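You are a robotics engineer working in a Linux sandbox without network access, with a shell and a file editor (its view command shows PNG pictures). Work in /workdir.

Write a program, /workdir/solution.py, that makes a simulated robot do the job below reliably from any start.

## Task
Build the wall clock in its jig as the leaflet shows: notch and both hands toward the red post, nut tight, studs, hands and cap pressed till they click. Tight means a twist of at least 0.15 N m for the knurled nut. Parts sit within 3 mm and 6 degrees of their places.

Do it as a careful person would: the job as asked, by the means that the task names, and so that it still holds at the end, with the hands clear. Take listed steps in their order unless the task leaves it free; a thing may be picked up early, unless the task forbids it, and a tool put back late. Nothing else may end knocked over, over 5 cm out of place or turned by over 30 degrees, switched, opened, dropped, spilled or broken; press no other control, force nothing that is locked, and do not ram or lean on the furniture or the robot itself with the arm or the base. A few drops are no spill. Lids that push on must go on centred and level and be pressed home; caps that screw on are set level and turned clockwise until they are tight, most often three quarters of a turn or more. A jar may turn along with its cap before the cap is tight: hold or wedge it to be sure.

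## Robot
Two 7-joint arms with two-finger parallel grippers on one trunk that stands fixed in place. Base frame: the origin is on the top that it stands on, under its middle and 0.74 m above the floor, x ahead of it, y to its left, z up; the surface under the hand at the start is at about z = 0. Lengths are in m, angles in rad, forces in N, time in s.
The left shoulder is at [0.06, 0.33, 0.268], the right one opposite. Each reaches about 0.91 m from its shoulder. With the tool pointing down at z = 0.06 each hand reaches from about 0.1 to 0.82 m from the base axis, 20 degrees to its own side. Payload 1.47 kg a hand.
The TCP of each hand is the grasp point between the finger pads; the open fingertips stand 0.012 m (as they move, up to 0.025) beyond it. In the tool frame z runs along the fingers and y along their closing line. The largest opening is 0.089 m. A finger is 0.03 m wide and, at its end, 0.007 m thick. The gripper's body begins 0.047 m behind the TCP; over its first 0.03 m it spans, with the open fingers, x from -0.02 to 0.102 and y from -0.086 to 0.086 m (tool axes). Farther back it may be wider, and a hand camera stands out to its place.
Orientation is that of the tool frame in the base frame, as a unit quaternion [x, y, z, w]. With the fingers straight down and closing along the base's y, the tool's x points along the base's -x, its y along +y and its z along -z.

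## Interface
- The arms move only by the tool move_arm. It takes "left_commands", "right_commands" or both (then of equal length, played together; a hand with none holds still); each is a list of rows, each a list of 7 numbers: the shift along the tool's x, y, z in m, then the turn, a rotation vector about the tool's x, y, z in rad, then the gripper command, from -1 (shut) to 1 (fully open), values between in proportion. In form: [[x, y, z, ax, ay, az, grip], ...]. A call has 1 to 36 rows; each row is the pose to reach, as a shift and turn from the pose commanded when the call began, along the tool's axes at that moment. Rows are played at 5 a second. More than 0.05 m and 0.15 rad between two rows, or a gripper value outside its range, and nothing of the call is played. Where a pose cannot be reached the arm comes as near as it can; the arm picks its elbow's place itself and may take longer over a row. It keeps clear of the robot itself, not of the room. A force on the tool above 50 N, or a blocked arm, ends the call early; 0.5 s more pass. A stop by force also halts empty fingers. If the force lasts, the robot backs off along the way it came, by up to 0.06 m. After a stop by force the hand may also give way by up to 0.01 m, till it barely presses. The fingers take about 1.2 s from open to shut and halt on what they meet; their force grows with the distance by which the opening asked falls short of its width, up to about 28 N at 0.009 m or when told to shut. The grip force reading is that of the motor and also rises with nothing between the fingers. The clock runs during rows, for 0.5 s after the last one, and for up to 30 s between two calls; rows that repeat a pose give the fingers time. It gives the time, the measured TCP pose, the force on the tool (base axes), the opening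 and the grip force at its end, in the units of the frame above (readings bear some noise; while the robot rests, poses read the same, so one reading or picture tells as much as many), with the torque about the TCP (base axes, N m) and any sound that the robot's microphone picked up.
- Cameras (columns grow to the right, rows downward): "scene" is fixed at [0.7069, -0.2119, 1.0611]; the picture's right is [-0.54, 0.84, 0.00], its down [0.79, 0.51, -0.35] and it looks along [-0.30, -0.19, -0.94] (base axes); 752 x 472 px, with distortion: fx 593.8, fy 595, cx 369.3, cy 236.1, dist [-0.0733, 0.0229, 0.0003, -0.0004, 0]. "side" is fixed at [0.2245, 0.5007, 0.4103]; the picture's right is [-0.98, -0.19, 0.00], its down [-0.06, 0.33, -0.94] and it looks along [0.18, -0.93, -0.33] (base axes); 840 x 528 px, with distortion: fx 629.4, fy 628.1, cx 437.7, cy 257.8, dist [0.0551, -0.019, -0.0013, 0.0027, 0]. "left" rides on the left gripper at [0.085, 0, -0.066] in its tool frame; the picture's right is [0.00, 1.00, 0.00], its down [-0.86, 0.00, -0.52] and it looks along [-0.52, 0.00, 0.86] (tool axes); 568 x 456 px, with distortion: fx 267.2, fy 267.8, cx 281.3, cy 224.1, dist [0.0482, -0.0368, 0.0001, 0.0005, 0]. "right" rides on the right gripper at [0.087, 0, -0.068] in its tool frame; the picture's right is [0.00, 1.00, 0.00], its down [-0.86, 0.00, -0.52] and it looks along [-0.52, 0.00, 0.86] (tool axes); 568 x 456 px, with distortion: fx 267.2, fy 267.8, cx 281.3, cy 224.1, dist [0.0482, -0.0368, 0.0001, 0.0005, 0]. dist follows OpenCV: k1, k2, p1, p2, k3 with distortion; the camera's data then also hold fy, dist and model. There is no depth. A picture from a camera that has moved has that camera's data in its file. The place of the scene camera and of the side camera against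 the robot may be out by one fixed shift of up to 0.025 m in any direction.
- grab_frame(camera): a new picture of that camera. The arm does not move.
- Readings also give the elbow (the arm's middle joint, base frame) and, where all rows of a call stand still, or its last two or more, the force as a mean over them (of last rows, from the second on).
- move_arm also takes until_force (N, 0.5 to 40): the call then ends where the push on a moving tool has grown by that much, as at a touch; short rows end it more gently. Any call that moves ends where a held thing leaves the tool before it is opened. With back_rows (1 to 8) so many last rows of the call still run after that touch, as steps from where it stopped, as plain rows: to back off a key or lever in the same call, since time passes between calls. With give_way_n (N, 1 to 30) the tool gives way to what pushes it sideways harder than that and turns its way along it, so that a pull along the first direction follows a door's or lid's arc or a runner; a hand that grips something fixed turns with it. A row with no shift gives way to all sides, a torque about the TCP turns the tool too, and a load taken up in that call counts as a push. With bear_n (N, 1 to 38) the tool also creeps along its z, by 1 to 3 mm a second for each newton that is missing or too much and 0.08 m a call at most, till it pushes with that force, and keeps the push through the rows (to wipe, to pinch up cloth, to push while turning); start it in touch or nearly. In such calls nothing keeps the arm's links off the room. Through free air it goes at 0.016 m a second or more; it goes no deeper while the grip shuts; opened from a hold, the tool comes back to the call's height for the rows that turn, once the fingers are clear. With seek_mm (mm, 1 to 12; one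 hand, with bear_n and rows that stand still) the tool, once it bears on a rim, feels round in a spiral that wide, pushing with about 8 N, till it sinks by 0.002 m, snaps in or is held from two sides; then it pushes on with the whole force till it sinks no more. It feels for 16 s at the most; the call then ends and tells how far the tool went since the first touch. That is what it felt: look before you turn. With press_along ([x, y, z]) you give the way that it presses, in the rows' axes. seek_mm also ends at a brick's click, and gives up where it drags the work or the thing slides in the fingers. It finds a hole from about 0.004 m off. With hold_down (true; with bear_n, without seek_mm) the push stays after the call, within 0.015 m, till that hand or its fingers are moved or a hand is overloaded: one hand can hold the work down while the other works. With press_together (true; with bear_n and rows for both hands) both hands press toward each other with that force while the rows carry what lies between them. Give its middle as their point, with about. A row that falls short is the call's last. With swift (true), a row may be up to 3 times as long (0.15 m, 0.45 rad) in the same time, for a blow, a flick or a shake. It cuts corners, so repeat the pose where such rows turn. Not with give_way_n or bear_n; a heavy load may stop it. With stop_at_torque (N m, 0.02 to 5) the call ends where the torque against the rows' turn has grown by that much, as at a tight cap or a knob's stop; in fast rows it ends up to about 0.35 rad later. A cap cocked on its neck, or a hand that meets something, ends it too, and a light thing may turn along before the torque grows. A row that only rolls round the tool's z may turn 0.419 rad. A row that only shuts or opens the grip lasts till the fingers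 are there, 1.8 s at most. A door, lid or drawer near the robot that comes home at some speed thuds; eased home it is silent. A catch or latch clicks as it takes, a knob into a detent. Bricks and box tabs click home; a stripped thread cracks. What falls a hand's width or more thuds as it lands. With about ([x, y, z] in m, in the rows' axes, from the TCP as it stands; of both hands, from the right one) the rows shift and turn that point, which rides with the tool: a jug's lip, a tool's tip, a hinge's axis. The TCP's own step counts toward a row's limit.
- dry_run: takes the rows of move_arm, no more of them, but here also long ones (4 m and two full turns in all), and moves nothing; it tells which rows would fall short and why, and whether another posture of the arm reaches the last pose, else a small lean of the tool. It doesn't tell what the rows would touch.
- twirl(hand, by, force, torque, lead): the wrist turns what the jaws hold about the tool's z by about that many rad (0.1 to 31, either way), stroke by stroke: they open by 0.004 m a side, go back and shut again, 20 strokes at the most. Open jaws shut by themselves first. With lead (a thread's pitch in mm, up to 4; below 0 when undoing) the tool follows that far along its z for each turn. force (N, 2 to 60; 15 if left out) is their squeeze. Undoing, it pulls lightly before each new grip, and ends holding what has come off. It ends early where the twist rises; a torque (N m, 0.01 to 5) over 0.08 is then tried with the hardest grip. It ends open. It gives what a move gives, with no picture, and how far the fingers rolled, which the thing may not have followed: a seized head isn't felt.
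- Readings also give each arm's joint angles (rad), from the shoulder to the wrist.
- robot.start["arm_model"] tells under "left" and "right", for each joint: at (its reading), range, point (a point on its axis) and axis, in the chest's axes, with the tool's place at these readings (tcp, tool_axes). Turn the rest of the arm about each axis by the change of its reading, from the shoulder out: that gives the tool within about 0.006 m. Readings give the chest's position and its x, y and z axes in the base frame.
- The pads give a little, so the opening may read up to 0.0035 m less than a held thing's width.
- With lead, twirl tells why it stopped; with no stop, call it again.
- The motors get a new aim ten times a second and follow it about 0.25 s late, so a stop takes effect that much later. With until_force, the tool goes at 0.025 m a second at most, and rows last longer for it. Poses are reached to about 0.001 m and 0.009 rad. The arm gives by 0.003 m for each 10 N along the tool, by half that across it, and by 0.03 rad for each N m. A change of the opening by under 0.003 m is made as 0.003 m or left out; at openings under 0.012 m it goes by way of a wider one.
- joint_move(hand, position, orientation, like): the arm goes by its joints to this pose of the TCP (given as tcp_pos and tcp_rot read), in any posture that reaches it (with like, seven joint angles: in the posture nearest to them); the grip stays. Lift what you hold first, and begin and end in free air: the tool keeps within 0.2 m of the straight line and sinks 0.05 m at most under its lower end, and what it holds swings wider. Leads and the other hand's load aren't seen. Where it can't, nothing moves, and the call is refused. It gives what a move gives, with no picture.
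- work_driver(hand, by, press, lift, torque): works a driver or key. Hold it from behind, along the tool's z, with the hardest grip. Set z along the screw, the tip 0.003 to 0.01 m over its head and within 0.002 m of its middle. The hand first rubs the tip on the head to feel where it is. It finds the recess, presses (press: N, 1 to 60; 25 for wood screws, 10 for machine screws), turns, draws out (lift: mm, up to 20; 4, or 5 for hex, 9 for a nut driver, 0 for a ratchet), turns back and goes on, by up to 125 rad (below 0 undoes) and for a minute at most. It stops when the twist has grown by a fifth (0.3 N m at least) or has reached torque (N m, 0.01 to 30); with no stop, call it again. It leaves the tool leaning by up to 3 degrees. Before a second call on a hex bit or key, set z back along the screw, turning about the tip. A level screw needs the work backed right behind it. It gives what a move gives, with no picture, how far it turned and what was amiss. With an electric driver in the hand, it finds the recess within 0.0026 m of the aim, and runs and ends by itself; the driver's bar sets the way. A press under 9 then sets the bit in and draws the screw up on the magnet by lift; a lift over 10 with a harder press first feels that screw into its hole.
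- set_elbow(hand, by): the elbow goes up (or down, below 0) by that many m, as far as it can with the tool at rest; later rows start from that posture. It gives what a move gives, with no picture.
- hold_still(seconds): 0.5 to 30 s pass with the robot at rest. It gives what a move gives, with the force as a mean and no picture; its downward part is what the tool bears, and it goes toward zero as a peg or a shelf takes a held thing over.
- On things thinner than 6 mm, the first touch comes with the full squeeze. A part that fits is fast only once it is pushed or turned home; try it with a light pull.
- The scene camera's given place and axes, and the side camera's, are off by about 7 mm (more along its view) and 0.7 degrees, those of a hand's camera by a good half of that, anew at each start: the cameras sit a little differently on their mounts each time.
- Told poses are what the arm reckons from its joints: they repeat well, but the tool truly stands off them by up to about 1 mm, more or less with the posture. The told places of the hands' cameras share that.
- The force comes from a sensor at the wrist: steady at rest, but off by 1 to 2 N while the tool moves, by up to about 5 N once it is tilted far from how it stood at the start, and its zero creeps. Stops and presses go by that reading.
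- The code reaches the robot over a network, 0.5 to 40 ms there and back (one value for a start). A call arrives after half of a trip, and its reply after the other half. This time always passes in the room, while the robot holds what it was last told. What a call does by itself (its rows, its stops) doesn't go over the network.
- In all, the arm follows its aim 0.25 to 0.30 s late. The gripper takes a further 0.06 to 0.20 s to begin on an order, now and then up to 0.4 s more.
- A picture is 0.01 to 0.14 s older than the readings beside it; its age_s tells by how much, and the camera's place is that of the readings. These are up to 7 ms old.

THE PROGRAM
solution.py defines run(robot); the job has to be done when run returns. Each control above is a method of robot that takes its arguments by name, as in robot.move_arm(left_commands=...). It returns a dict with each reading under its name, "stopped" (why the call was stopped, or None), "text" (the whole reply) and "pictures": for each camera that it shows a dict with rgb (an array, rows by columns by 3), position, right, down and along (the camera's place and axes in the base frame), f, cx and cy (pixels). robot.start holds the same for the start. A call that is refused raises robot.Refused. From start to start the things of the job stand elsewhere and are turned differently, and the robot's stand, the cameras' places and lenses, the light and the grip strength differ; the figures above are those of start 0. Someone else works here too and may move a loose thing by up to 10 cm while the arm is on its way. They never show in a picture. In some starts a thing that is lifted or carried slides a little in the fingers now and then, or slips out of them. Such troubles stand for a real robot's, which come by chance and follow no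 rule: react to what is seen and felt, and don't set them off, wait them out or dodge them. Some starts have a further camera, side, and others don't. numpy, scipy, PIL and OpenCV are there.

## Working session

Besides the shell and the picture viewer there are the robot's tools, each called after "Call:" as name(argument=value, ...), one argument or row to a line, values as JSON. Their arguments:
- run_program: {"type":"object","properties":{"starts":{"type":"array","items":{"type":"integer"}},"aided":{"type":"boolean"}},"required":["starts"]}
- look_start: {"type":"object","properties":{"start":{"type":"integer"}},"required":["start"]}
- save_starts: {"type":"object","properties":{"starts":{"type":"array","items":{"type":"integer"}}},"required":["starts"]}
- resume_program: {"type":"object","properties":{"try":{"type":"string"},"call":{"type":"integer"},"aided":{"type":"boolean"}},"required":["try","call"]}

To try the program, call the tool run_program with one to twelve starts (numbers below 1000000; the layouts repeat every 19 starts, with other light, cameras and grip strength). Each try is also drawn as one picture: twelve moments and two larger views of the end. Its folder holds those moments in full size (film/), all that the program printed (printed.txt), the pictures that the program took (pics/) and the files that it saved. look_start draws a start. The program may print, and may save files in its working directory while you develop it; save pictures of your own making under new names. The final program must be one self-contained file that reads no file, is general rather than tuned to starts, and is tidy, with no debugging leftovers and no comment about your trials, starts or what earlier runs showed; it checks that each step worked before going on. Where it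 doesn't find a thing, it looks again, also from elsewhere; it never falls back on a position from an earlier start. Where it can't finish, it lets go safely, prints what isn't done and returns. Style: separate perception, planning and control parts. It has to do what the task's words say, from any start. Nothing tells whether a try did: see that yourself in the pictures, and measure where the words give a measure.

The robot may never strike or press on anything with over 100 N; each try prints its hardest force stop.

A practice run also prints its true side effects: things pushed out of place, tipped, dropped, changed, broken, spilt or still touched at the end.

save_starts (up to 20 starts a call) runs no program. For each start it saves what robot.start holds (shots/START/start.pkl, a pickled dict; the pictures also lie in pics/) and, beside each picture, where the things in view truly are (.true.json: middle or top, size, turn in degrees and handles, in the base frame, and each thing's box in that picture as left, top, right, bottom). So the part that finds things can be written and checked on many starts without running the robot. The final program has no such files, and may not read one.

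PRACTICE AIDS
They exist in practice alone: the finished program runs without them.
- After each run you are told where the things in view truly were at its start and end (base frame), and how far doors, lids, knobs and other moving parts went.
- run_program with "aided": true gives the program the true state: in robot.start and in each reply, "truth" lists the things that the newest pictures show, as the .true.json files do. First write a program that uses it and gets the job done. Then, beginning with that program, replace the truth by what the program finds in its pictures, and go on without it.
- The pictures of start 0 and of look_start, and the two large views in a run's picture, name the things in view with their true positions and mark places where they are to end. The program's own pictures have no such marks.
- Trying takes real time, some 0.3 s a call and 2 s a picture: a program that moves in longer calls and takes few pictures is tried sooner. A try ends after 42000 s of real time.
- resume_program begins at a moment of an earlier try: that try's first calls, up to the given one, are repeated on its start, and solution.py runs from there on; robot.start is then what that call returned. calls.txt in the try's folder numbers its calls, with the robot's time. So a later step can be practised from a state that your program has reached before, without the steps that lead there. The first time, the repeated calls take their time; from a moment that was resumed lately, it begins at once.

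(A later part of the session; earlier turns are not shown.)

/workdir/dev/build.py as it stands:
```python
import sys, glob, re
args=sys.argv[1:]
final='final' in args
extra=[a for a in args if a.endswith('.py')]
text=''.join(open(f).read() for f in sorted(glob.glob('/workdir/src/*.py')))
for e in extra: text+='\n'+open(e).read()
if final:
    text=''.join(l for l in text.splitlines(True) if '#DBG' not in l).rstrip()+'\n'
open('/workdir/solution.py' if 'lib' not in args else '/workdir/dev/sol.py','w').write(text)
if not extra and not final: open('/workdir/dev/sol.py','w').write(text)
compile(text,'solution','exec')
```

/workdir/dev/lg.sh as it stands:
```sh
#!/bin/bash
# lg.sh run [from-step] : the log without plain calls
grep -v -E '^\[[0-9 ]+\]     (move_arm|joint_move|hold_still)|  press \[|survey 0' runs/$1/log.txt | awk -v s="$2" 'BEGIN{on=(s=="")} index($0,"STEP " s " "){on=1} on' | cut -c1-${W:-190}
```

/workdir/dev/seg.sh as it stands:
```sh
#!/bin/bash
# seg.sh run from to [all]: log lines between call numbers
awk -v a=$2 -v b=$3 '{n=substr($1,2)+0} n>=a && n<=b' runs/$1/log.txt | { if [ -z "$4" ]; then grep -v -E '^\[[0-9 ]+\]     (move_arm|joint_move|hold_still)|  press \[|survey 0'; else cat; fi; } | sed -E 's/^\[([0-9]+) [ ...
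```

```bash
cd /workdir; for r in 030_start3 030_start17; do echo == $r; W=220 bash dev/lg.sh $r | sed -E 's/ +/ /g' | tail -n 95 | grep -v "^ *File\|^ *\^" ; done
```

```text
== 030_start3
[48 79 59] found stud [341.06 418.96 5.5 ] [-0.0097 -0.0163 -0.9998] 0.07183751881779715
[48 79 60] found stud [347.85 484.05 5.74] [-0.9329 0.3588 -0.0296] 0.09642287162693164
[48 79 61] found stud [296.52 98.57 6.43] [ 0.8658 0.4991 -0.0356] 0.03811093255878687
[48 79 62] found cap [436.79 221.38 6.21] [-0. 0. 1.] 0.0
[48 79 62] missing []
[48 79 62] STEP 1 making room
[55 101 76] face [ 59.71 256.08 46.55] [-0.0316 -0.019 3.3783] 0.932998324958124
[55 101 76] TRUTH poured clock face minus expected: tool [ 0.2 -0.2 0.6] jig [-0.2 0.3 -0.6] yaw 0 tilt 0 0 [0.04, 0.046]
[55 101 77] pinch 175.0 1 [0.1069 0.1109 0.1144 0.1157 0.118 ]
[63 113 86] inspect stud 2 [ 0.9 -0.48 1.58] [ 0.8097 -0.5859 -0.0332] 0.057630727821301256
[63 113 86] TRUTH hour stud minus expected: tool [ 0.2 -0.9 1.2] jig [-0.2 0.9 -1.2] yaw -63 tilt 92 92 [0.0, 0.012]
[71 123 92] relocate [-0.66 0.12 -1.36] [-0.1331 -0.2672 1.4701] 0.05405111230834138
[71 123 92] TRUTH hour stud minus expected: tool [ 0.5 -1.1 -0.2] jig [0.4 1.2 0.2] yaw -60 tilt 92 92 [0.0, 0.012]
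[73 127 94] take: touched True short -2.88
[76 130 97] held [-4.68 0.51 20.31] 11.9
[90 148 112] inspect stud 2 [ 0.56 -0.21 1.12] [-0.9336 0.3545 -0.0518] 0.047296890988893635
[90 148 112] TRUTH hour stud minus expected: tool [ 0.5 -1.2 1. ] jig [-1. 0.7 -1. ] yaw -105 tilt 92 93 [0.0, 0.012]
[98 157 118] relocate [-0.71 0.49 -1.46] [-0.1516 -0.2846 0.785 ] 0.06542177503784444
[98 157 118] TRUTH hour stud minus expected: tool [ 0.2 -0.9 -0.4] jig [-0.2 0.9 0.4] yaw -104 tilt 92 93 [0.0, 0.012]
[101 163 121] take: touched True short -2.78
[104 166 123] held [ 4.87 0.55 20.55] 11.9
[112 180 134] STEP 2 measuring the shaft
[118 185 138] shaft [0.16 0.08 1.15] 0.6989795918367347 2
[118 185 138] STEP 3 the hanger
[127 197 145] part hanger [-0.35 -0.21 1.18] -0.05315104362448022 0.943609022556391 lean 0.0
[127 197 145] TRUTH steel hanger minus expected: tool [-0.3 0.2 1.2] jig [-0.2 0.3 -1.2] yaw 0 tilt 0 0 [0.022, 0.024]
[128 197 146] scene [10.33 -9.22 7.19] 0.20165048974114017 0.9389002036659878 0.9389002036659878
[130 201 147] take: touched False short -0.58
[132 203 150] held [-20.99 0.32 21.33] 20.0
[135 205 153] refused it found no way there; nothing moved [-0.846 -0.698 1.199 2.707 -2.3 -0.932 0.449] [-0.5228 -0.3673 0.6018 2.5173 -1.1503 -0.0405 -0.2649]
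[137 207 154] refused it found no way there; nothing moved [-0.651 -0.506 0.874 2.606 -1.756 -0.459 0.108] [-0.5228 -0.3673 0.6018 2.5173 -1.1503 -0.0405 -0.2649]
[143 213 160] in hand hanger [-0.31 0.37 0.7 ] [ 0.0083 0.1558 -0.109 ] 0.7294117647058823
[143 213 160] TRUTH steel hanger minus expected: tool [-0. 0.6 1.5] jig [-0. -0.6 -1.5] yaw 0 tilt 0 0 [0.126, 0.128]
[147 223 168] insert hanger offset [0.03 0.11] -0.0 stop 68.28 True
[155 232 173] shaft [0.81 0.43 0.19] 0.6776649746192893 2
[155 232 173] seated hanger [-0.24 -0.72 1.24] 0.09464168491057941 0.943089430894309
[155 232 173] TRUTH steel hanger minus expected: tool [-0.6 -0.5 0.1] jig [-0.8 -0. 0. ] yaw 0 tilt 0 0 [0.061, 0.063]
[155 232 173] STEP 4 the rubber washer
[163 242 180] part rubber washer [0.11 0.1 1.18] -3.582146241622346e-13 0.8636363636363636 lean 0.0
[163 242 180] TRUTH rubber washer minus expected: tool [-0.3 -0. 0.7] jig [-0.3 0. -0.7] yaw 0 tilt 0 0 [0.022, 0.025]
[164 242 180] scene [10.32 -9.24 7.21] 0.2208851894803184 0.9409368635437881 0.9409368635437881
[170 251 183] take: touched False short 0.42
[174 256 188] held [-0.07 0.21 22.32] 19.2
[180 262 194] in hand rubber washer [0.72 0.33 0.12] [0.0151 0.2662 0. ] 0.3389830508474576
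[180 262 194] TRUTH rubber washer minus expected: tool [-0.4 0.2 1.6] jig [-0.4 -0.2 -1.6] yaw 0 tilt 0 0 [0.126, 0.129]
[186 275 205] insert rubber washer offset [-0.08 -0.32] -0.26 stop 67.38 True
[194 282 210] shaft [0.29 0.25 0.78] 0.6377551020408163 2
[194 282 210] seated rubber washer [-0.11 -0.18 -1.8 ] 1.3007109296540315e-12 0.656
[194 282 210] TRUTH rubber washer minus expected: tool [-0.1 -0.5 0.5] jig [-0.5 0.2 -0.5] yaw -1 tilt 0 0 [0.063, 0.066]
[194 282 210] STEP 5 the clock face
[200 292 218] face [ 59.77 255.89 46.59] [-0.0135 -0.0197 3.3939] 0.9333333333333333
[200 292 218] TRUTH poured clock face minus expected: tool [ 0.4 -0.1 0.6] jig [-0.2 0.4 -0.6] yaw 0 tilt 0 0 [0.04, 0.046]
[200 292 220] pinch 175.0 1 [0.1211 0.1245 0.1263 0.128 0.1289]
[201 292 221] scene [10.39 -9.11 7.24] 0.17613318878832807 0.9327902240325866 0.9327902240325866
[213 312 239] held face [0.09 0.45 0. ] 0.7880928490018517 0.6346749226006192 at [ 0.87 0.84 122.44]
[213 312 239] TRUTH poured clock face minus expected: tool [ 0.7 -1.4 -0.3] jig [-0.3 0.8 -1.4] yaw 0 tilt 1 0 [0.114, 0.123]
[220 327 255] insert clock face offset [-0.42 -0.08] 0.09 stop 66.14 True
[229 337 261] dial [-0.39 0.83 72.01] [-0.1429 -0.0334 -0.055 ] 0.92573402417962
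[229 337 261] TRUTH poured clock face minus expected: tool [-0.5 0.4 -0. ] jig [-0.5 0.3 -0. ] yaw 0 tilt 0 0 [0.065, 0.072]
[229 337 261] STEP 6 the brass washer
[238 349 268] part brass washer [0.05 0.14 1.05] -1.791219531061501e-13 0.8243243243243243 lean 0.0
[238 349 268] TRUTH brass washer minus expected: tool [-0.3 -1.1 1. ] jig [-0.3 1.1 -1. ] yaw 0 tilt 0 0 [0.022, 0.024]
[240 352 269] take: touched False short 0.42
[242 354 271] held [-0.16 -0.36 21.45] 20.0
[245 356 274] refused it found no way there; nothing moved [ 1.986 -0.881 -1.367 2.583 2.131 -1.096 -2.567] [ 0.8741 -0.4772 -0.683 2.4757 1.0654 -0.1249 -2.5794]
[247 358 275] refused it found no way there; nothing moved [ 1.377 -0.63 -0.993 2.525 1.632 -0.553 -2.587] [ 0.8741 -0.4772 -0.683 2.4757 1.0654 -0.1249 -2.5794]
[253 364 282] in hand brass washer [ 0.87 0.09 -0.95] [ 0.0499 0.5047 -0. ] 0.5384615384615384
[253 364 282] TRUTH brass washer minus expected: tool [-1.5 0.1 1.6] jig [-0.1 1.5 -1.6] yaw 0 tilt 0 0 [0.126, 0.128]
[258 376 295] insert brass washer offset [0.01 0.15] -0.16 stop 75.35 True
[266 384 303] shaft [0.62 0.53 1.55] 0.5454545454545454 2
[266 384 303] seated brass washer [ 0.23 -0.33 0.2 ] 4.2356010392462013e-13 0.9487179487179487
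[266 384 303] TRUTH brass washer minus expected: tool [-0.1 -0.6 1. ] jig [-0.1 0.6 -1. ] yaw -90 tilt 0 0 [0.071, 0.073]
[266 384 303] STEP 7 putting the nut on
[273 393 309] inspect nut 2 [ 1.66 0.97 -4.49] [-0.0303 0.0078 0.9995] 0.13075267175576855
[273 393 309] TRUTH knurled nut minus expected: tool [-1.6 1.5 -4.9] jig [-1.4 -1.1 5.1] yaw 6 tilt 0 2 [0.0, 0.009]
[281 401 314] relocate [-3.37 0.9 -3.94] [-3.8887 -1.1575 -0.1087] 0.5367009603892778
[281 401 314] TRUTH knurled nut minus expected: tool [ 84. -13.5 -9.3] jig [84.6 -8.8 9.1] yaw 2 tilt 0 5 [0.0, 0.009]
[281 401 314] TROUBLE putting the nut on the nut has moved
[281 401 314] Traceback (most recent call last):
 for shortfall in job.build(): print('Not done:', shortfall); log('NOT DONE', shortfall) #DBG
 ~~~~~~~~~^^
 step()
 ~~~~^^
 self.fetch(NUT_BODY)
 ~~~~~~~~~~^^^^^^^^^^
 if self.take_item(item, mounting_grasps(item, bench.level_under(item)), 0.002):
 ~~~~~~~~~~~~~~^^^^^^^^^^^^^^^^^^^^^^^^^^^^^^^^^^^^^^^^^^^^^^^^^^^^^^^^^^^^^
 raise Trouble(f"the {item.body.name} has moved")
<run_path>.Trouble: the nut has moved

== 030_start17
[57 91 71] pinch 195.0 1 [0.1019 0.1025 0.1032 0.1041 0.1087]
[63 98 77] inspect stud 2 [-0.63 0.42 -1.24] [-0.9467 -0.3209 -0.0275] 0.04031852364915549
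[63 98 77] TRUTH hour stud minus expected: tool [-0.4 1.4 0.3] jig [ 1.2 -0.8 -0.2] yaw -103 tilt 92 92 [0.0, 0.012]
[71 108 83] relocate [-0.06 -0.11 0.24] [ 0.009 0.1314 -1.8422] 0.06940677285483188
[71 108 83] TRUTH hour stud minus expected: tool [-1.4 -0.2 0.5] jig [ 1.1 -0.8 -0.5] yaw -104 tilt 92 91 [0.0, 0.012]
[74 113 86] take: touched True short -2.78
[77 116 88] held [ 4.49 0.16 19.65] 12.1
[93 140 106] inspect stud 2 [-0.33 -0.55 1.1 ] [ 0.0813 0.9954 -0.0498] 0.033854152545865476
[93 140 106] TRUTH hour stud minus expected: tool [0.2 1.7 1.6] jig [ 0.5 -1.6 -1.6] yaw -93 tilt 92 93 [0.01, 0.022]
[101 148 112] relocate [ 0.28 0.77 -1.25] [-0.7349 -0.0213 -1.6243] 0.025435093833176672
[101 148 112] TRUTH hour stud minus expected: tool [0.5 1.8 0.3] jig [ 1.3 -1.3 -0.3] yaw -92 tilt 92 94 [0.01, 0.022]
[105 154 115] take: touched True short -0.48
[108 157 117] held [15.92 -1.03 20.01] 11.6
[116 168 127] STEP 2 measuring the shaft
[122 175 131] shaft [ 0.13 -0.52 -0.99] 0.8396946564885496 2
[122 175 131] STEP 3 the hanger
[131 187 138] part hanger [ 0.75 -0.18 1.14] -0.1273665934548947 0.9285714285714286 lean 8.537736462515939e-07
[131 187 138] TRUTH steel hanger minus expected: tool [-0.4 -0.7 1.1] jig [ 0.7 0.4 -1.1] yaw 0 tilt 0 0 [0.022, 0.024]
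[132 187 139] scene [17.15 4.43 10.31] 0.04255737018740204 0.8907849829351536 0.8907849829351536
[134 190 140] take: touched False short 0.02
[136 192 143] held [-20.84 -0.16 21.88] 20.1
[139 194 146] refused it found no way there; nothing moved [-0.709 -0.784 1.265 2.674 -2.218 -1.005 0.614] [-0.4672 -0.5162 0.638 2.6096 -1.1068 -0.0802 1.3758]
[141 196 147] refused it found no way there; nothing moved [-0.552 -0.614 0.925 2.642 -1.676 -0.506 0.991] [-0.4672 -0.5162 0.638 2.6096 -1.1068 -0.0802 1.3758]
[147 202 153] in hand hanger [-0.12 0.22 0.38] [-0.0355 0.0433 0.3855] 0.7764705882352941
[147 202 153] TRUTH steel hanger minus expected: tool [1.2 1.1 1.2] jig [ 1.2 -1.1 -1.2] yaw 0 tilt 0 0 [0.126, 0.128]
[153 214 164] insert hanger offset [ 0.33 -0.18] -0.15 stop 68.06 True
[161 221 169] shaft [ 0.77 0.22 -0.02] 0.6513994910941476 2
[161 221 169] seated hanger [-0.48 0.3 1.25] -0.34694268873649386 0.959349593495935
[161 221 169] TRUTH steel hanger minus expected: tool [-0. 1.4 0. ] jig [ 1. -1. 0.] yaw 0 tilt 0 0 [0.061, 0.063]
[161 221 169] STEP 4 the rubber washer
[169 231 175] part rubber washer [-0.06 0.16 1.5 ] -2.679720753710583e-13 0.9155844155844156 lean 0.0
[169 231 175] TRUTH rubber washer minus expected: tool [1.6 0.4 1. ] jig [ 1.6 -0.4 -1. ] yaw 0 tilt 0 0 [0.022, 0.025]
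[170 231 175] scene [17.22 4.48 10.48] 0.024149896654629625 0.8873720136518771 0.8873720136518771
[174 236 177] take: touched False short 0.22
[176 239 180] held [-0.37 0.23 21.6 ] 20.7
[182 244 185] in hand rubber washer [ 1.62 0.01 -0.63] [ 0.0557 0.3808 -0. ] 0.5692307692307692
[182 244 185] TRUTH rubber washer minus expected: tool [1.2 1.2 1.3] jig [ 1.2 -1.2 -1.3] yaw 0 tilt 0 0 [0.125, 0.128]
[184 249 190] insert rubber washer offset [-0. 0.11] -0.04 stop 85.9 True
[185 253 195] seek [-1.74 -0.88] 68.2
[193 261 200] shaft [ 0.14 -0.08 -0.3 ] 0.6921119592875318 2
[193 261 200] seated rubber washer [-0.66 -0.2 0.27] -1.806202426988789e-13 0.7258064516129032
[193 261 200] TRUTH rubber washer minus expected: tool [-0.3 1.5 0.6] jig [ 0.7 -1.4 -0.5] yaw 1 tilt 0 0 [0.063, 0.066]
[193 261 200] STEP 5 the clock face
[199 269 207] face [-111.56 195.91 46.71] [ 0.1422 0.0363 36.2295] 0.9607508532423208
[199 269 207] TRUTH poured clock face minus expected: tool [1. 1.9 0.8] jig [ 1.6 -1.4 -0.7] yaw 0 tilt 0 0 [0.04, 0.046]
[199 269 208] pinch 195.0 1 [0.1018 0.1024 0.1031 0.1039 0.1091]
[200 269 209] scene [17.28 4.54 10.56] 0.08357359120097603 0.8971291866028708 0.7289174641148325
[212 288 221] held face [-0.17 -0.41 -0. ] 0.23443566837312446 0.9628482972136223 at [ 0.89 -0.15 122.32]
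[212 288 221] TRUTH poured clock face minus expected: tool [-1.1 -0.3 0.2] jig [ 0.5 -1. -0.3] yaw 0 tilt 1 0 [0.114, 0.124]
[221 305 232] insert clock face offset [ 0.07 -0.07] -0.11 stop 65.22 False
[231 317 239] dial [-1.26 -0.32 72.63] [0.1913 0.0959 0.1087] 0.9292035398230089
[231 317 239] TRUTH poured clock face minus expected: tool [1.1 0.9 0.7] jig [ 1.4 -0.4 -0.6] yaw 0 tilt 0 0 [0.065, 0.072]
[231 317 239] STEP 6 the brass washer
[241 330 247] part brass washer [ 0.25 -0.07 1.12] -3.033404262006768e-14 0.8783783783783784 lean 11.459155902616466
[241 330 247] TRUTH brass washer minus expected: tool [-1. -1. 0.9] jig [ 1.2 -0.4 -1.1] yaw 0 tilt 0 0 [0.022, 0.024]
[243 334 248] take: touched False short 0.04
[245 336 251] held [-8.63 0.48 22.61] 19.2
[248 338 253] refused it found no way there; nothing moved [-0.583 -0.164 0.642 2.627 -2.644 -0.641 1.485] [-0.342 -0.2066 0.3254 2.5955 -1.4572 0.0665 1.4448]
[250 339 255] refused it found no way there; nothing moved [-0.471 -0.183 0.485 2.613 -2.035 -0.293 1.442] [-0.342 -0.2066 0.3254 2.5955 -1.4572 0.0665 1.4448]
[256 345 261] in hand brass washer [ 0.84 -0.21 -0.14] [-0.0829 -0.2379 0. ] 0.7377049180327869
[256 345 261] TRUTH brass washer minus expected: tool [0.6 1.6 1.1] jig [ 1.8 -0.1 -0.9] yaw -30 tilt 0 0 [0.126, 0.128]
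[259 352 268] insert brass washer offset [0.03 0.25] 0.03 stop 85.13 True
[260 359 287] seek [1.22 1.18] 75.68
[268 367 296] shaft [ 0.34 -0.93 1.73] 0.6675603217158177 2
[268 367 296] seated brass washer [ 0.01 -0.59 0.1 ] 4.619641712474924e-14 0.923728813559322
[268 367 296] TRUTH brass washer minus expected: tool [-0.6 1.5 1.2] jig [ 1.2 -1.2 -1. ] yaw -142 tilt 0 0 [0.072, 0.073]
[268 367 296] STEP 7 putting the nut on
[278 381 305] inspect nut 2 [-0.43 0.86 2.57] [-0.0202 0.0377 0.9991] 0.08329206136076894
[278 381 305] TRUTH knurled nut minus expected: tool [ 1.4 -0.1 0.9] jig [ 1.4 0.6 -0.7] yaw 71 tilt 43 2 [-0.003, 0.027]
[287 392 312] relocate [ 0.94 -0.55 -2.73] [ 3.021 -1.8964 0.1327] 0.3766236075984758
[287 392 312] TRUTH knurled nut minus expected: tool [-2.2 -0.5 -0.9] jig [ 1.4 -0.5 2. ] yaw 71 tilt 43 3 [-0.003, 0.027]
[287 392 312] TROUBLE putting the nut on the nut has moved
[287 392 312] Traceback (most recent call last):
 for shortfall in job.build(): print('Not done:', shortfall); log('NOT DONE', shortfall) #DBG
 ~~~~~~~~~^^
 step()
 ~~~~^^
 self.fetch(NUT_BODY)
 ~~~~~~~~~~^^^^^^^^^^
 self.lay_aside(item)
 ~~~~~~~~~~~~~~^^^^^^
 if not any(self.take_item(item, shifting_grasps(item, bench.level_under(item), gap, solids), 0.0) for gap in (0.008, 0.004, 0.002)):
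 ~~~^^^^^^^^^^^^^^^^^^^^^^^^^^^^^^^^^^^^^^^^^^^^^^^^^^^^^^^^^^^^^^^^^^^^^^^^^^^^^^^^^^^^^^^^^^^^^^^^^^^^^^^^^^^^^^^^^^^^^^^^^
 if not any(self.take_item(item, shifting_grasps(item, bench.level_under(item), gap, solids), 0.0) for gap in (0.008, 0.004, 0.002)):
 ~~~~~~~~~~~~~~^^^^^^^^^^^^^^^^^^^^^^^^^^^^^^^^^^^^^^^^^^^^^^^^^^^^^^^^^^^^^^^^^^^^^^^^
 raise Trouble(f"the {item.body.name} has moved")
<run_path>.Trouble: the nut has moved
```

```bash
cd /workdir && python3 dev/build.py && cat src/22_silhouettes.py src/24_search.py
```

```text
# ----------------------------------------------------------------------------------------------------------------------
# Fitting the silhouettes of the small loose parts
# ----------------------------------------------------------------------------------------------------------------------

MISMATCH_LIMIT = 0.2


def yellowness(image):
    """Near 1 on brass, about 0.35 on wood and near 0 on grey, whatever the shade."""
    return 1 - (image[..., 2] + 3) / (image[..., 1] * 0.6 + image[..., 0] * 0.4 + 6)


class Patch:
    """The pixels round a loose part in one view, with the share of each that looks like the part."""

    def __init__(self, view, body, centre, solids):
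        self.view = view
        self.scale = scale = view.scale(centre) / (unit(centre - view.eye) @ view.pose[:3, 2]) ** 0.5
        reach = (body.reach + 0.006) * scale
        middle = np.round(view.project(centre))
        steps = np.arange(-int(reach), int(reach) + 1)
        pixels = middle + np.stack(np.meshgrid(steps, steps), -1).reshape(-1, 2)
        pixels = pixels[np.linalg.norm(pixels - middle, axis=1) < reach]
        front = view.eye + view.rays(pixels) * (np.linalg.norm(centre - view.eye) - body.reach)
        self.pixels = pixels[view.sees(front, solids, 0.001, 0.001)]
        self.usable = len(self.pixels) > 0.5 * len(pixels)
        if not self.usable:
            return
        colours = sample(cv2.GaussianBlur(view.image, (0, 0), 0.5), self.pixels)
        distance = np.linalg.norm(self.pixels - middle, axis=1) / scale
        around, within = distance > body.reach + 0.002, distance < 0.8 * body.reach
        if around.sum() < 20 or within.sum() < 12:
            self.usable = False
            return
        value = yellowness(colours)
        ground = np.percentile(value[around], 70)
        self.contrast = np.percentile(value[within], 75) - ground
        self.share = np.clip((value - ground) / max(self.contrast, 0.1) * 1.3 - 0.15, 0, 1)
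        glint = colours[:, 1] > 1.12 * np.percentile(colours[around, 1], 90)
        self.weights = np.where(glint & (self.share < 0.6), 0.05, 1.0)

    def depth_in(self, body, pose):
        """How far each pixel lies inside the body's silhouette; below 0 outside."""
        depth = np.full(len(self.pixels), -np.inf)
        for piece in body.pieces:
            hull = cv2.convexHull(self.view.project(place(pose, body.rings(piece))).astype("f"))[:, 0].astype(float)
            inward = unit((np.roll(hull, -1, 0) - hull)[:, ::-1] * (-1, 1) + 1e-9)
            depth = np.maximum(depth, (self.pixels @ inward.T - (hull * inward).sum(1)).min(1))
        return depth

    def errors(self, body, pose, softness):
        return (0.5 + 0.5 * np.tanh(self.depth_in(body, pose) / softness) - self.share) * self.weights

    def mismatch(self, body, pose):
        """The pixels in and next to the silhouette that contradict it, as a share of its area."""
        depth = self.depth_in(body, pose)
        wrong = np.maximum(np.abs(self.errors(body, pose, 1.0)) - 0.25, 0) / 0.75
        area = (depth > 0).sum()
        return float(wrong[depth > -5].sum() / area) if area > 0.25 * (body.reach * self.scale) ** 2 else 1.0


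def fit_body(patches, body, guess, spreads=(0.004, 0.004, 0.004, 0.4, 0.4), steps=(2.5, 1.5, 1.0, 1.0, 1.0)):
    """The pose near the guess at which a body's silhouette fits the patches, and the mismatch that is left.

    `spreads` tells how far it may shift along the base's axes and tilt about its own."""
    spreads, values = np.array(spreads, float), np.zeros(5)
    nudges = np.array([1e-4, 1e-4, 1e-4, 0.01, 0.01]) / spreads

    def pose_for(trial):
        change = trial * spreads
        return shifted(guess @ turned(np.eye(4), body.middle, (*change[3:], 0)), change[:3])

    for softness in steps:
        def errors(trial):
            return np.concatenate([patch.errors(body, pose_for(trial), softness) for patch in patches]) / 0.6

        error = errors(values)
        slope = np.stack([(errors(values + nudge * axis) - error) / nudge for nudge, axis in zip(nudges, np.eye(5))], 1)
        values -= 1.3 * np.linalg.solve(slope.T @ slope + 1.3 * np.eye(5), slope.T @ error + values)
    pose = pose_for(values)
    return pose, float(np.mean([patch.mismatch(body, pose) for patch in patches]))


def axis_pose(body, middle, axis):
    """The pose that puts a body's middle at a point and its z along an axis."""
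    axis = unit(axis)
    across = unit(np.cross(Z, axis)) if abs(axis[2]) < 0.9999 else Y
    return make_pose(middle, np.array([np.cross(across, axis), across, axis]).T) @ make_pose(-body.middle)


def rest_poses(body, centre, level):
    """The ways in which a body can rest on a level, each with the freedom that is left to it."""
    turns = np.arange(12) * np.pi / 6
    standing, lying = (0.004, 0.004, 0.0007, 0.01, 0.01), (0.004, 0.004, 0.0007, 0.4, 0.01)
    if body is STUD_BODY:
        ways = [(-Z, standing)] + [(heading(turn) - 0.035 * Z, lying) for turn in turns]
    else:
        ways = [(Z, standing)]
    for axis, freedom in ways:
        pose = axis_pose(body, centre, axis)
        yield shifted(pose, (level - body.underside(pose)) * Z), freedom


def locate_cap(views, centre, level, solids):
    """The cap's side lies in shade, so it is found by its bright top."""
    outline = Outline(0.0012).circle((0, 0), CAP.radius - 0.00045, CAP.height - 0.0005)
    guess = flat_pose(*centre[:2], 0, level)
    spreads = (0.004, 0.004, 0.0007, 1e-6, 1e-6, 1e-6)
    pose, support = fit_outline(views, outline, guess, solids, spreads, 9, lambda view: 2 * view.image[..., 2], (3, 2, 1.5))
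    return pose, 0.4 * (1 - support)


def locate_body(views, body, centre, level, solids, before=None):
    """The pose of a loose part near a point on a level, and the mismatch that is left. `before` is its last known pose."""
    if body is CAP_BODY:
        return locate_cap(views, centre, level, solids)
    pose, _ = next(rest_poses(body, centre, level))
    for attempt in range(3):
        patches = [Patch(view, body, place(pose, body.middle), solids) for view in views]
        patches = [patch for patch in patches if patch.usable]
        if not patches:
            return pose, 1.0
        if attempt < 2:
            pose, _ = fit_body(patches, body, pose, (0.004, 0.004, 0.003 if len(patches) > 1 else 1e-4, 0.01, 0.01), (4, 3, 2))
    _LOG['patches'] = patches  #DBG
    centre = place(pose, body.middle)

    def best(guesses):
        rough = sorted(((*fit_body(patches, body, *guess, (3.0, 2.0)), guess[1]) for guess in guesses), key=lambda fit: fit[1])
        return min((fit_body(patches, body, pose, freedom) for pose, _, freedom in rough[:3]), key=lambda fit: fit[1])

    pose, mismatch = best(rest_poses(body, centre, level))
    if (mismatch > 0.06 or body is NUT_BODY) and len(patches) > 1:
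        slants = (1.2,) if body is NUT_BODY else (-0.5, 0.5)
        leaning = [axis_pose(body, centre, heading(turn) + slant * Z) for turn in np.arange(8) * np.pi / 4 for slant in slants]
        leaning = [shifted(pose, (level - body.underside(pose)) * Z) for pose in leaning] + ([] if before is None else [before])
        askew = best((pose, (0.004, 0.004, 0.004, 0.4, 0.4)) for pose in leaning)
        _LOG['askew'] = askew  #DBG
        if askew[1] < 0.6 * mismatch - 0.005:
            return askew
    return pose, mismatch


def relocate_item(views, item, solids):
    """The pose of a loose part in new views if it still lies about where it did, and the mismatch; None if unseen."""
    patches = [patch for patch in (Patch(view, item.body, item.centre, solids) for view in views) if patch.usable]
    if not patches:
        return None
    if item.body is CAP_BODY:
        return locate_cap([patch.view for patch in patches], item.centre, item.pose[2, 3], solids)
    lying = item.body is STUD_BODY and abs(item.axis[2]) < 0.9
    return fit_body(patches, item.body, item.pose, (0.001, 0.001, 0.0005, 0.1 if lying else 0.01, 0.01))


# ----------------------------------------------------------------------------------------------------------------------
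# Searching the bench by colour
# ----------------------------------------------------------------------------------------------------------------------

def colour_cues(view):
    """Maps from 0 to 1 that tell how a pixel differs from the wood of the bench, whatever the light's colour."""
    tone = np.log(cv2.GaussianBlur(view.image, (0, 0), 0.6) + 4)
    area = view.open_area(0.004) * (view.image.min(-1) < 250)
    rows, columns = np.mgrid[4:len(tone):6, 4:tone.shape[1]:6].reshape(2, -1)
    ground = view.on_level(np.c_[columns, rows], 0.0)
    colours = tone[rows, columns][(area[rows, columns] > 0) & (np.linalg.norm(ground - (0.35, 0, 0), axis=1) < 0.8)]
    colours = colours if len(colours) > 50 else tone[rows, columns]
    colours = colours[colours[:, 1] >= np.percentile(colours[:, 1], 35)]
    warmth = colours[:, 0] - colours[:, 2]
    steps = np.arange(0, 1.5, 0.01)
    votes = np.exp(-0.5 * ((warmth - steps[:, None]) / 0.035) ** 2).sum(1)
    commonest = steps[np.argmax(votes * np.exp(3 * np.minimum(steps - np.median(warmth), 0.15)))]
    nearest = np.argsort(np.abs(warmth - commonest))[:len(warmth) // 5 + 1]
    red, green, blue = np.moveaxis(tone - np.median(colours[nearest], 0), -1, 0)
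    cues = {"grey": (blue - red - 0.05) / 0.22, "wood": np.minimum(1 - (blue - red - 0.05) / 0.22, 2 + green / 0.7),
            "dark": -(green + 0.2) / 0.8, "pale": np.minimum((blue - red - 0.03) / 0.1, 1.5 + green / 0.6),
            "red": (red - green - 0.15) / 0.4, "teal": (green - red - 0.2) / 0.4}
    return {name: (np.clip(cue, 0, 1) * area).astype(np.float32) for name, cue in {**cues, "seen": 1}.items()}


def ring(radius, z, count=16):
    return [(*(radius * heading(angle))[:2], z) for angle in np.arange(count) * 2 * np.pi / count]


def lattice(xs, ys, z):
    return [(x, y, z) for x in xs for y in ys]


def on_slot(part, xs):
    return [(*place(flat_pose(*part.slot), (x, 0, 0))[:2], RIDGE_TOP + 0.002) for x in xs]


# What shows where on a thing: cue, points in the thing's frame, and how far off the cue may be.
JIG_MARKS = [("grey", lattice((-0.06, -0.02, 0.02, 0.06, 0.1), (-0.06, 0.06), 0.01) + lattice((-0.06, 0.1), (-0.025, 0.025), 0.01), 0),
             ("wood", lattice((-0.05, 0.02, 0.09), (-0.09, 0.09), 0.01) + lattice((-0.09, 0.135), (-0.05, 0.05), 0.01), 0),
             ("grey", lattice((-0.03, 0, 0.03), (-0.03, 0, 0.03), 0.06), 0),
             ("red", [(*RED_POST, z) for z in (0.03, 0.05, 0.07)], 0.006)]
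FACE_MARKS = [("grey", ring(0.09, 0.046), 0), ("dark", ring(0.09, 0.046), 0), ("wood", ring(0.115, 0.046), 0),
              ("red", ring(0.058, 0.046), 0.008), ("pale", ring(0.04, 0.046), 0.008)]
BOARD_MARKS = [("teal", on_slot(HOUR, (0, 0.015, 0.035)), 0.004), ("red", on_slot(MINUTE, (0, 0.02, 0.04, 0.055)), 0.004),
               ("grey", on_slot(HANGER, (0.012, 0.022, 0.032)), 0.004), ("dark", on_slot(RUBBER, (-0.007, 0.007)), 0.004),
               ("wood", lattice((-0.04, 0.02), (-0.09, -0.03, 0.03, 0.09), BOARD_TOP), 0)]
LEAFLET_MARKS = [("pale", lattice((0.012 * LEAFLET_SLOPE,), np.linspace(-0.2, 0.2, 9), 0.012), 0.004),
                 *[("pale", lattice((z * LEAFLET_SLOPE,), np.linspace(-0.2, 0.2, 7), z), 0.008) for z in (0.08, 0.16)],
                 ("wood", lattice((-0.015,), np.linspace(-0.2, 0.2, 9), 0.0), 0),
                 ("wood", lattice((0.02 * LEAFLET_SLOPE,), (-0.23, 0.23), 0.02), 0)]


def search(views, marks, low, high, yaws, frame=np.eye(4), cell=0.005, count=3):
    """The flat poses, within a rectangle of the frame, at which a thing's marks show best: (score, pose), best first."""
    pad = int(max(np.hypot(x, y) for _, points, _ in marks for x, y, _ in points) / cell) + 2
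    xs, ys = (np.arange(start - pad * cell, end + pad * cell, cell) for start, end in zip(low, high))
    grid = place(frame, np.stack(np.meshgrid(xs, ys, [0.0], indexing="ij"), -1)[:, :, 0])
    layers = {}
    for name, points, slack in marks:
        for z in {point[2] for point in points}:
            cue, seen = (sum(view.on_grid(key, grid + z * Z, cell) for view in views) for key in (name, "seen"))
            size = 2 * round(slack / cell) + 1
            layers[name, z, slack] = cv2.dilate(cue / np.maximum(seen, 1), np.ones((size, size), np.uint8))
    best = np.zeros((2, len(xs) - 2 * pad, len(ys) - 2 * pad))
    for yaw in yaws:
        score = 1.0
        for name, points, slack in marks:
            steps = np.round(place(flat_pose(0, 0, yaw), points)[:, :2] / cell).astype(int) + pad
            score = score * (0.1 + sum(layers[name, point[2], slack][i:i + best.shape[1], j:j + best.shape[2]]
                                       for point, (i, j) in zip(points, steps)) / len(points))
        better = score > best[0]
        best[0][better], best[1][better] = score[better], yaw
    found = []
    for _ in range(count):
        i, j = np.unravel_index(np.argmax(best[0]), best[0].shape)
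        found.append((best[0, i, j] / 1.1 ** len(marks), frame @ flat_pose(xs[i + pad], ys[j + pad], best[1, i, j])))
        best[0, max(i - 8, 0):i + 9, max(j - 8, 0):j + 9] = 0
    return found


def best_fit(views, outline, guesses, spreads, solids=()):
    """The guess that, once fitted, is borne out best, and the share of its edges that was found."""
    fits = [fit_outline(views, outline, guess, solids, spreads, reach=12, reaches=(6, 4, 2.5)) for guess in guesses]
    pose = max(fits, key=lambda fit: fit[1])[0]
    return fit_outline(views, outline, pose, solids, spreads)


def find_leaflet(views, jig, solids):
    guesses = search(views, LEAFLET_MARKS, (0.1, -0.3), (0.4, 0.3), np.radians(np.arange(-30, 31, 2)), jig, count=4)
    foot = Outline(0.006).line((0, -LEAFLET_HALF_WIDTH, 0.003), (0, LEAFLET_HALF_WIDTH, 0.003))
    pose, support = best_fit(views, foot, [pose for _, pose in guesses], (0.02, 1e-6, 1e-6, 1e-6, 1e-6, 0.1), solids)

    def edge_step(trial):
        """How much paler it is just inside the side edges than just outside."""
        points = place(trial, lattice((0,), (-1, 1), 0))[:, None] - trial[:3, 3]
        rise = place(trial, [(z * LEAFLET_SLOPE, 0, z) for z in np.arange(0.01, 0.08, 0.005)])
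        inside, outside = (rise + points * (LEAFLET_HALF_WIDTH + offset) for offset in (-0.003, 0.005))
        return sum(np.sum((sample(view.cues["pale"], view.project(inside)) - sample(view.cues["pale"], view.project(outside)))
                          * (sample(view.cues["seen"], view.project(outside)) > 0.9)) for view in views)

    return max((pose @ flat_pose(0, y) for y in np.arange(-0.15, 0.15, 0.003)), key=edge_step), support


def find_board(views, jig, low, high, solids):
    guesses = search(views, BOARD_MARKS, low, high, np.radians(np.arange(0, 360, 3)), jig, count=2)
    return best_fit(views, board_outline(), [pose for _, pose in guesses], (0.01, 0.01, 1e-6, 1e-6, 1e-6, 0.1), solids)


def find_face(views, jig, low, high, solids):
    guesses = [shifted(pose, (STAND_TOP + FACE_THICKNESS) * Z) for _, pose in search(views, FACE_MARKS, low, high, [0.0], jig)]
    disc, _ = best_fit(views, disc_outline(), guesses, (0.01, 0.01, 0.001, 1e-6, 1e-6, 1e-6), solids)
    return fit_face(views, turn_to_notch(views, disc, solids), solids)


def turn_to_notch(views, face, solids):
    """The pose of a face turned so that its x points to the notch."""
    turns = np.radians(np.arange(0, 360, 0.5))
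    rim = np.stack([np.cos(turns), np.sin(turns), 0 * turns], 1)
    marks = np.zeros((2, len(turns)))
    for view in views:
        spots = [place(face, radius * rim) for radius in (0.0975, 0.08 - 0.0044, 0.08 + 0.0044, 0.08)]
        seen = np.all(view.sees(spots, solids), 0)
        edge, inner, outer, hole = np.log(sample(view.image, view.project(spots))[..., 0] + 20)
        notch = ndimage.uniform_filter1d(edge, 7, mode="wrap")
        notch -= np.maximum(np.roll(notch, 12), np.roll(notch, -12))
        ringed = ndimage.uniform_filter1d(np.minimum(inner, outer) - hole, 5, mode="wrap")
        marks += seen * np.roll(seen, 12) * np.roll(seen, -12) * np.maximum([notch, ringed], 0)
    score = marks[0] + sum(np.roll(marks[1], quarter * len(turns) // 4) for quarter in range(4))
    return face @ flat_pose(0, 0, turns[np.argmax(score)])


def fit_face(views, guess, solids, spreads=(0.003, 0.003, 0.001, 0.003, 0.003, 0.03), reach=0):
    return fit_outline(views, face_outline(), guess, solids, spreads, reach)


def brass_cue(colours, seen, cell):
    """How much yellower a small spot is than its surroundings."""
    cue = cv2.GaussianBlur(yellowness(colours), (0, 0), 0.7)
    window = np.ones((round(0.034 / cell) | 1,) * 2, np.uint8)
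    ground = cv2.dilate(np.where(seen, cv2.erode(np.where(seen, cue, 9), window), -9), window)
    return cv2.GaussianBlur(np.minimum(cue - np.maximum(ground, 0.3), 0.45) * seen, (0, 0), 0.003 / cell)


def cap_cue(colours, seen, cell):
    """How much whiter a disc of the cap's size is than anything round it."""
    cue = np.log(colours[..., 2] + 10)
    radius = np.hypot(*np.mgrid[-6:7, -6:7]) * cell
    inside = cv2.erode(cue, (radius < 0.0035).astype(np.uint8))
    around = cv2.dilate(np.where(seen, cv2.blur(cue, (3, 3)), 0), (np.abs(radius - 0.011) < 0.0012).astype(np.uint8))
    return cv2.dilate(np.clip(inside - around, -0.05, 0.3), np.ones((2, 2), np.uint8))


def find_spots(views, grid, cue, solids):
    """The points of a square grid at which a cue stands out in the views that see them: (strength, point), best first."""
    cell = np.linalg.norm((grid[1, 0] - grid[0, 0])[:2])
    coarse = grid[1::3, 1::3]
    total, count = np.zeros((2, *grid.shape[:2]))
    for view in views:
        seen = view.sees(coarse, solids, 0.004, 0.002) & (np.linalg.norm(coarse - view.eye, axis=-1) < 0.5)
        seen = cv2.resize(seen.astype("f"), grid.shape[1::-1]) > 0.99
        weight = seen / np.linalg.norm(grid - view.eye, axis=-1) ** 2
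        total += weight * cue(sample(view.image, view.project(grid)), seen, cell)
        count += weight
    strength = total / (count + 2)
    peaks = (strength == ndimage.maximum_filter(strength, round(0.02 / cell) | 1)) & (strength > 0.06)
    return sorted(((strength[i, j], grid[i, j]) for i, j in zip(*np.nonzero(peaks))), key=lambda spot: -spot[0])


def find_items(views, grid, solids, wanted, known):
    """Those of the wanted bodies that the views show on the surface of the grid, apart from the known items."""
    wanted, found = list(wanted), []
    for cue, height, bodies in ((brass_cue, 0.006, (STUD_BODY, NUT_BODY)), (cap_cue, CAP.height, (CAP_BODY,))):
        if not any(body in wanted for body in bodies):
            continue
        for _, spot in find_spots(views, grid + height * Z, cue, solids)[:18]:
            if distance_to([item.ball for item in known + found], spot) < 0.004:
                continue
            nearest = sorted((view for view in views if view.sees(spot[None], solids, 0.006, 0.002)[0]),
                             key=lambda view: np.linalg.norm(view.eye - spot))[:3]
            fits = [(*locate_body(nearest, body, spot, spot[2] - height, solids), body) for body in bodies]
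            pose, mismatch, body = min(fits, key=lambda fit: fit[1])
            item = Item(body, pose)
            if mismatch < MISMATCH_LIMIT and body in wanted and distance_to([item.ball for item in known + found], item.centre) > 0:
                log('found', body.name, mm(item.centre), item.axis, mismatch)  #DBG
                found.append(item)
                wanted.remove(body)
                if not any(body in wanted for body in bodies):
                    break
    return found
```

Call:
run_program(
  starts=[3,17],
  aided=true,
)

```text
start 3: the program ran to its end; ended at 1345 s after 893 calls; force stops 0; side effects: none; picture: runs/031_start3/film.png
truly, at the start (base frame, m): steel hanger middle [0.217, 0.189, 0.023], turned 135.0 degrees; rubber washer middle [0.346, 0.318, 0.024], turned -135.0 degrees; poured clock face middle [0.686, 0.567, 0.043], turned -132.0 degrees; brass washer middle [0.31, 0.282, 0.023], turned -135.0 degrees; knurled nut middle [0.377, 0.059, 0.005], turned -84.0 degrees; hour stud middle [0.351, 0.484, 0.006], turned 160.0 degrees; hour stud middle [0.294, 0.098, 0.006], turned 28.0 degrees; hour stud middle [0.163, 0.356, 0.006], turned -148.0 degrees; hour stud middle [0.34, 0.421, 0.006], turned -33.0 degrees; short hour hand middle [0.368, 0.259, 0.026], turned 135.0 degrees; long minute hand middle [0.283, 0.174, 0.026], turned 135.0 degrees; white cap middle [0.437, 0.222, 0.006], turned 162.0 degrees; clock movement middle [0.463, 0.428, 0.075], turned -135.0 degrees; drying stand middle [0.686, 0.567, 0.02], turned -132.0 degrees; parts board middle [0.279, 0.244, 0.011], turned -135.0 degrees; leaflet middle [0.674, 0.19, 0.133], turned -145.0 degrees
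truly, at the end (base frame, m): steel hanger middle [0.478, 0.413, 0.062], turned -135.0 degrees; rubber washer middle [0.463, 0.427, 0.064], turned -135.0 degrees; poured clock face middle [0.463, 0.429, 0.069], turned -135.0 degrees; brass washer middle [0.462, 0.427, 0.072], turned 134.0 degrees; knurled nut middle [0.462, 0.428, 0.078], turned -54.0 degrees; hour stud middle [0.52, 0.485, 0.074], turned -165.0 degrees; hour stud middle [0.406, 0.486, 0.075], turned 92.0 degrees; hour stud middle [0.406, 0.372, 0.075], turned 178.0 degrees; hour stud middle [0.519, 0.372, 0.075], turned 11.0 degrees; short hour hand middle [0.474, 0.416, 0.089], turned -137.0 degrees; long minute hand middle [0.48, 0.408, 0.096], turned -138.0 degrees; white cap middle [0.462, 0.428, 0.106], turned 177.0 degrees; clock movement middle [0.462, 0.428, 0.075], turned -135.0 degrees; parts board middle [0.279, 0.244, 0.011], turned -135.0 degrees; leaflet middle [0.674, 0.19, 0.133], turned -145.0 degrees; drying stand middle [0.686, 0.567, 0.02], turned -132.0 degrees
SKIPPED the hour hand the hour hand is lost
SKIPPED the minute hand the minute hand is lost
Not done: the stud at 12 o'clock: no click was heard
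Not done: the stud at 3 o'clock: no click was heard
Not done: the stud at 6 o'clock: no click was heard

start 17: the program ran to its end; ended at 1237 s after 857 calls; force stops 0; side effects: none; picture: runs/031_start17/film.png
truly, at the start (base frame, m): steel hanger middle [0.189, -0.146, 0.023], turned 45.0 degrees; rubber washer middle [0.318, -0.276, 0.024], turned 135.0 degrees; poured clock face middle [0.645, -0.452, 0.043], turned 171.0 degrees; brass washer middle [0.281, -0.239, 0.023], turned 135.0 degrees; knurled nut middle [0.218, -0.308, 0.012], turned -19.0 degrees; hour stud middle [0.524, -0.327, 0.006], turned -161.0 degrees; hour stud middle [0.382, -0.458, 0.016], turned 86.0 degrees; hour stud middle [0.113, -0.25, 0.006], turned 24.0 degrees; hour stud middle [0.472, -0.128, 0.006], turned 107.0 degrees; short hour hand middle [0.259, -0.297, 0.026], turned 45.0 degrees; long minute hand middle [0.174, -0.212, 0.026], turned 45.0 degrees; white cap middle [0.364, -0.029, 0.006], turned 36.0 degrees; leaflet middle [0.22, -0.601, 0.133], turned 133.0 degrees; clock movement middle [0.428, -0.392, 0.075], turned 135.0 degrees; parts board middle [0.244, -0.209, 0.011], turned 135.0 degrees
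truly, at the end (base frame, m): steel hanger middle [0.413, -0.407, 0.062], turned 134.0 degrees; rubber washer middle [0.427, -0.393, 0.064], turned 135.0 degrees; poured clock face middle [0.428, -0.392, 0.068], turned 135.0 degrees; brass washer middle [0.428, -0.392, 0.072], turned -9.0 degrees; knurled nut middle [0.427, -0.392, 0.078], turned 10.0 degrees; hour stud middle [0.484, -0.449, 0.074], turned 72.0 degrees; hour stud middle [0.371, -0.335, 0.075], turned 111.0 degrees; hour stud middle [0.113, -0.25, 0.006], turned 24.0 degrees; hour stud middle [0.371, -0.449, 0.074], turned -145.0 degrees; short hour hand middle [0.416, -0.405, 0.089], turned 139.0 degrees; long minute hand middle [0.408, -0.411, 0.096], turned 134.0 degrees; white cap middle [0.427, -0.392, 0.106], turned -10.0 degrees; clock movement middle [0.427, -0.392, 0.075], turned 135.0 degrees; parts board middle [0.244, -0.209, 0.011], turned 135.0 degrees; drying stand middle [0.645, -0.452, 0.02], turned 171.0 degrees; leaflet middle [0.22, -0.601, 0.133], turned 133.0 degrees
SKIPPED hour stud 4 the fingers cannot get at a stud
SKIPPED the hour hand the hour hand is lost
SKIPPED the minute hand the minute hand is lost
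Not done: the stud at 3 o'clock: no click was heard
```

```bash
cd /workdir; grep -n "STEP" runs/031_start3/log.txt | cut -c1-80; W=200 bash dev/seg.sh 031_start3 282 520
```

```text
1:[0 0 0] STEP 0 finding the jig and the parts
57:[47 67 57] STEP 1 making room
123:[111 166 134] STEP 2 measuring the shaft
129:[117 173 139] STEP 3 the hanger
173:[157 221 179] STEP 4 the rubber washer
206:[186 259 214] STEP 5 the clock face
241:[218 310 267] STEP 6 the brass washer
284:[256 362 332] STEP 7 putting the nut on
322:[292 410 369] STEP 8 tightening the nut
352:[319 607 648] STEP 9 hour stud 1
509:[440 761 833] STEP 10 hour stud 2
611:[528 870 939] STEP 11 hour stud 3
784:[666 1055 1145] STEP 12 hour stud 4
912:[760 1177 1322] STEP 13 the hour hand
954:[792 1220 1363] STEP 14 the minute hand
998:[827 1267 1407] STEP 15 the cap
283 TRUTH knurled nut tool [ 0.2 0.2 -1.4] jig [ 0.3 -0.1 1.4] yaw 66 tilt 1 0 [0.128, 0.138]
291 insert nut offset [ 0.26 -0.35] -0.1 stop 76.27 True
292 STEP 8 tightening the nut
294 twirl {'by': 9, 'torque': 0.22} p [462.7 428. 99.6] F [-0.1 0. 0.3] w 37.5 fingers rolled: 9.006 | strokes: 5
296 twirl {'by': 9, 'torque': 0.22} p [463.3 428.5 98.9] F [0.2 0.1 0.1] w 37.5 fingers rolled: 9.006 | strokes: 5
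298 twirl {'by': 9, 'torque': 0.22} p [462.5 427.2 99.6] F [0.1 0.3 0.2] w 37.5 fingers rolled: 9.006 | strokes: 4
300 twirl {'by': 9, 'torque': 0.22} p [462.5 428.5 99.9] F [-0.4 -0.2 -0.1] w 37.5 fingers rolled: 9.006 | strokes: 4
302 twirl {'by': 9, 'torque': 0.22} p [463.6 428.2 99.6] F [ 0.2 0. -0.2] w 37.5 fingers rolled: 1.588 | strokes: 3 | stopped: the twist at the wrist rose to the torque asked for
305 nut check True stopped in row 4 (left hand): the torque grew by the amount asked
313 shaft [ 0.16 0.68 -0.49] 0.733 2
313 seated nut [0.37 0.28 0.09] -1.336e-12 0.792
313 TRUTH knurled nut tool [-0.3 0.1 0.6] jig [-0.4 -0.2 -0.5] yaw 80 tilt 0 0 [0.073, 0.082]
319 dial [-0.18 0.83 72.18] [-0.003 -0.172 -0.416] 0.920
319 TRUTH poured clock face tool [ 0.1 -0.8 0.2] jig [-0.7 0.4 -0.2] yaw 0 tilt 0 0 [0.065, 0.072]
319 STEP 9 hour stud 1
325 inspect stud 2 [ -0.59 -16.97 7.42] [ 0.584 -0.810 -0.030] 0.936
325 TRUTH hour stud tool [ 91.2 -29.4 -5.1] jig [-95.6 3. -7.2] yaw -71 tilt 92 92 [-0.001, 0.013]
336 found stud [295.93 691.63 5.81] [-0.223 -0.974 -0.034] 0.162
336 missing []
342 inspect stud 2 [-0.18 -0. 0.44] [-0.225 -0.973 -0.044] 0.042
342 TRUTH hour stud tool [ 0.2 -0.6 0.4] jig [-0.6 0. -0.4] yaw -11 tilt 92 93 [-0.001, 0.013]
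350 relocate [ 0.13 1.02 -0.84] [-0.508 0.114 0.072] 0.037
350 TRUTH hour stud tool [ 0.7 0.4 -0.4] jig [ 0. -0.8 0.4] yaw -14 tilt 92 92 [-0.001, 0.013]
352 take: touched True short -0.88
355 held [-16.41 0.86 20.49] 11.6
359 TRUTH hour stud tool [ 1. -0.2 -0.7] jig [ 0.7 -0.8 0.7] yaw 178 tilt 92 92 [0.058, 0.071]
365 dial [-0.85 1.05 71.23] [-0.087 0.059 -0.629] 0.843
365 TRUTH hour stud tool [ 0.5 -0.4 -0.5] jig [-0.2 0.7 0.5] yaw 6 tilt 0 0 [0.089, 0.105]
368 insert stud offset [0.03 0.16] -0.14 stop 72.19 True
378 TRUTH hour stud tool [-0.6 -0.6 -0. ] jig [-0.6 0.6 -0. ] yaw -31 tilt 0 0 [0.067, 0.083]
380 take: touched False short 0.22
382 held [-0.08 0.05 27.3 ] 11.6
387 TRUTH hour stud tool [-1. -0.3 -0.3] jig [-1. 0.3 0.3] yaw -31 tilt 0 0 [0.113, 0.129]
389 insert stud offset [0.05 0.03] -0.01 stop 72.7 True
397 press from [ 0.48 -0.09 0.37] True
413 press from [0.58 0.41 0.47] True
427 press from [0.68 0.31 0.37] True
438 UNCLICKED the stud at 12 o'clock
440 TRUTH hour stud tool [-0.5 -0.1 -1. ] jig [-0.1 -0.5 1. ] yaw 146 tilt 0 0 [0.067, 0.083]
440 STEP 10 hour stud 2
447 inspect stud 2 [0.12 0.67 0.1 ] [-0.999 0.008 -0.037] 0.046
447 TRUTH hour stud tool [-0.1 -0.4 -0.6] jig [-0.3 0.3 0.6] yaw 162 tilt 92 92 [-0.001, 0.013]
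455 relocate [1.18 0.53 0.17] [-0.079 -0.111 2.072] 0.047
455 TRUTH hour stud tool [ 1.2 -0. -0.5] jig [-0.8 -0.8 0.5] yaw 163 tilt 92 92 [-0.001, 0.013]
458 take: touched True short -0.88
461 held [-16.1 0.01 20.57] 11.6
465 TRUTH hour stud tool [ 0.6 -0.1 -0.7] jig [-0.3 -0.6 0.7] yaw 15 tilt 92 92 [0.057, 0.072]
472 dial [ 0.85 0.86 71.14] [-0.07 -0.065 -0.341] 0.860
472 TRUTH hour stud tool [ 1. 0.2 -0.8] jig [ 0.7 -0.4 1. ] yaw 99 tilt 1 0 [0.089, 0.105]
477 insert stud offset [ 0.2 -0.23] 0.13 stop 75.53 True
478 TRUTH hour stud tool [0.5 0.1 0. ] jig [0. 0. 0.5] yaw 99 tilt 1 0 [0.071, 0.086]
482 insert stud offset [-0.52 0.76] 0.24 stop 74.31 True
493 TRUTH hour stud tool [-0.5 0.5 -0. ] jig [ 0.5 0.5 -0. ] yaw 150 tilt 0 0 [0.067, 0.083]
499 take: touched False short 0.52
501 held [ 0.26 0.07 27.5 ] 11.6
506 TRUTH hour stud tool [-0.7 0.1 -0.1] jig [0.7 0.1 0.1] yaw 60 tilt 1 0 [0.113, 0.129]
508 insert stud offset [-0.16 0.07] 0.04 stop 73.0 True
516 press from [0.45 0.11 0.07] True
```

View /workdir/runs/031_start3/film.png

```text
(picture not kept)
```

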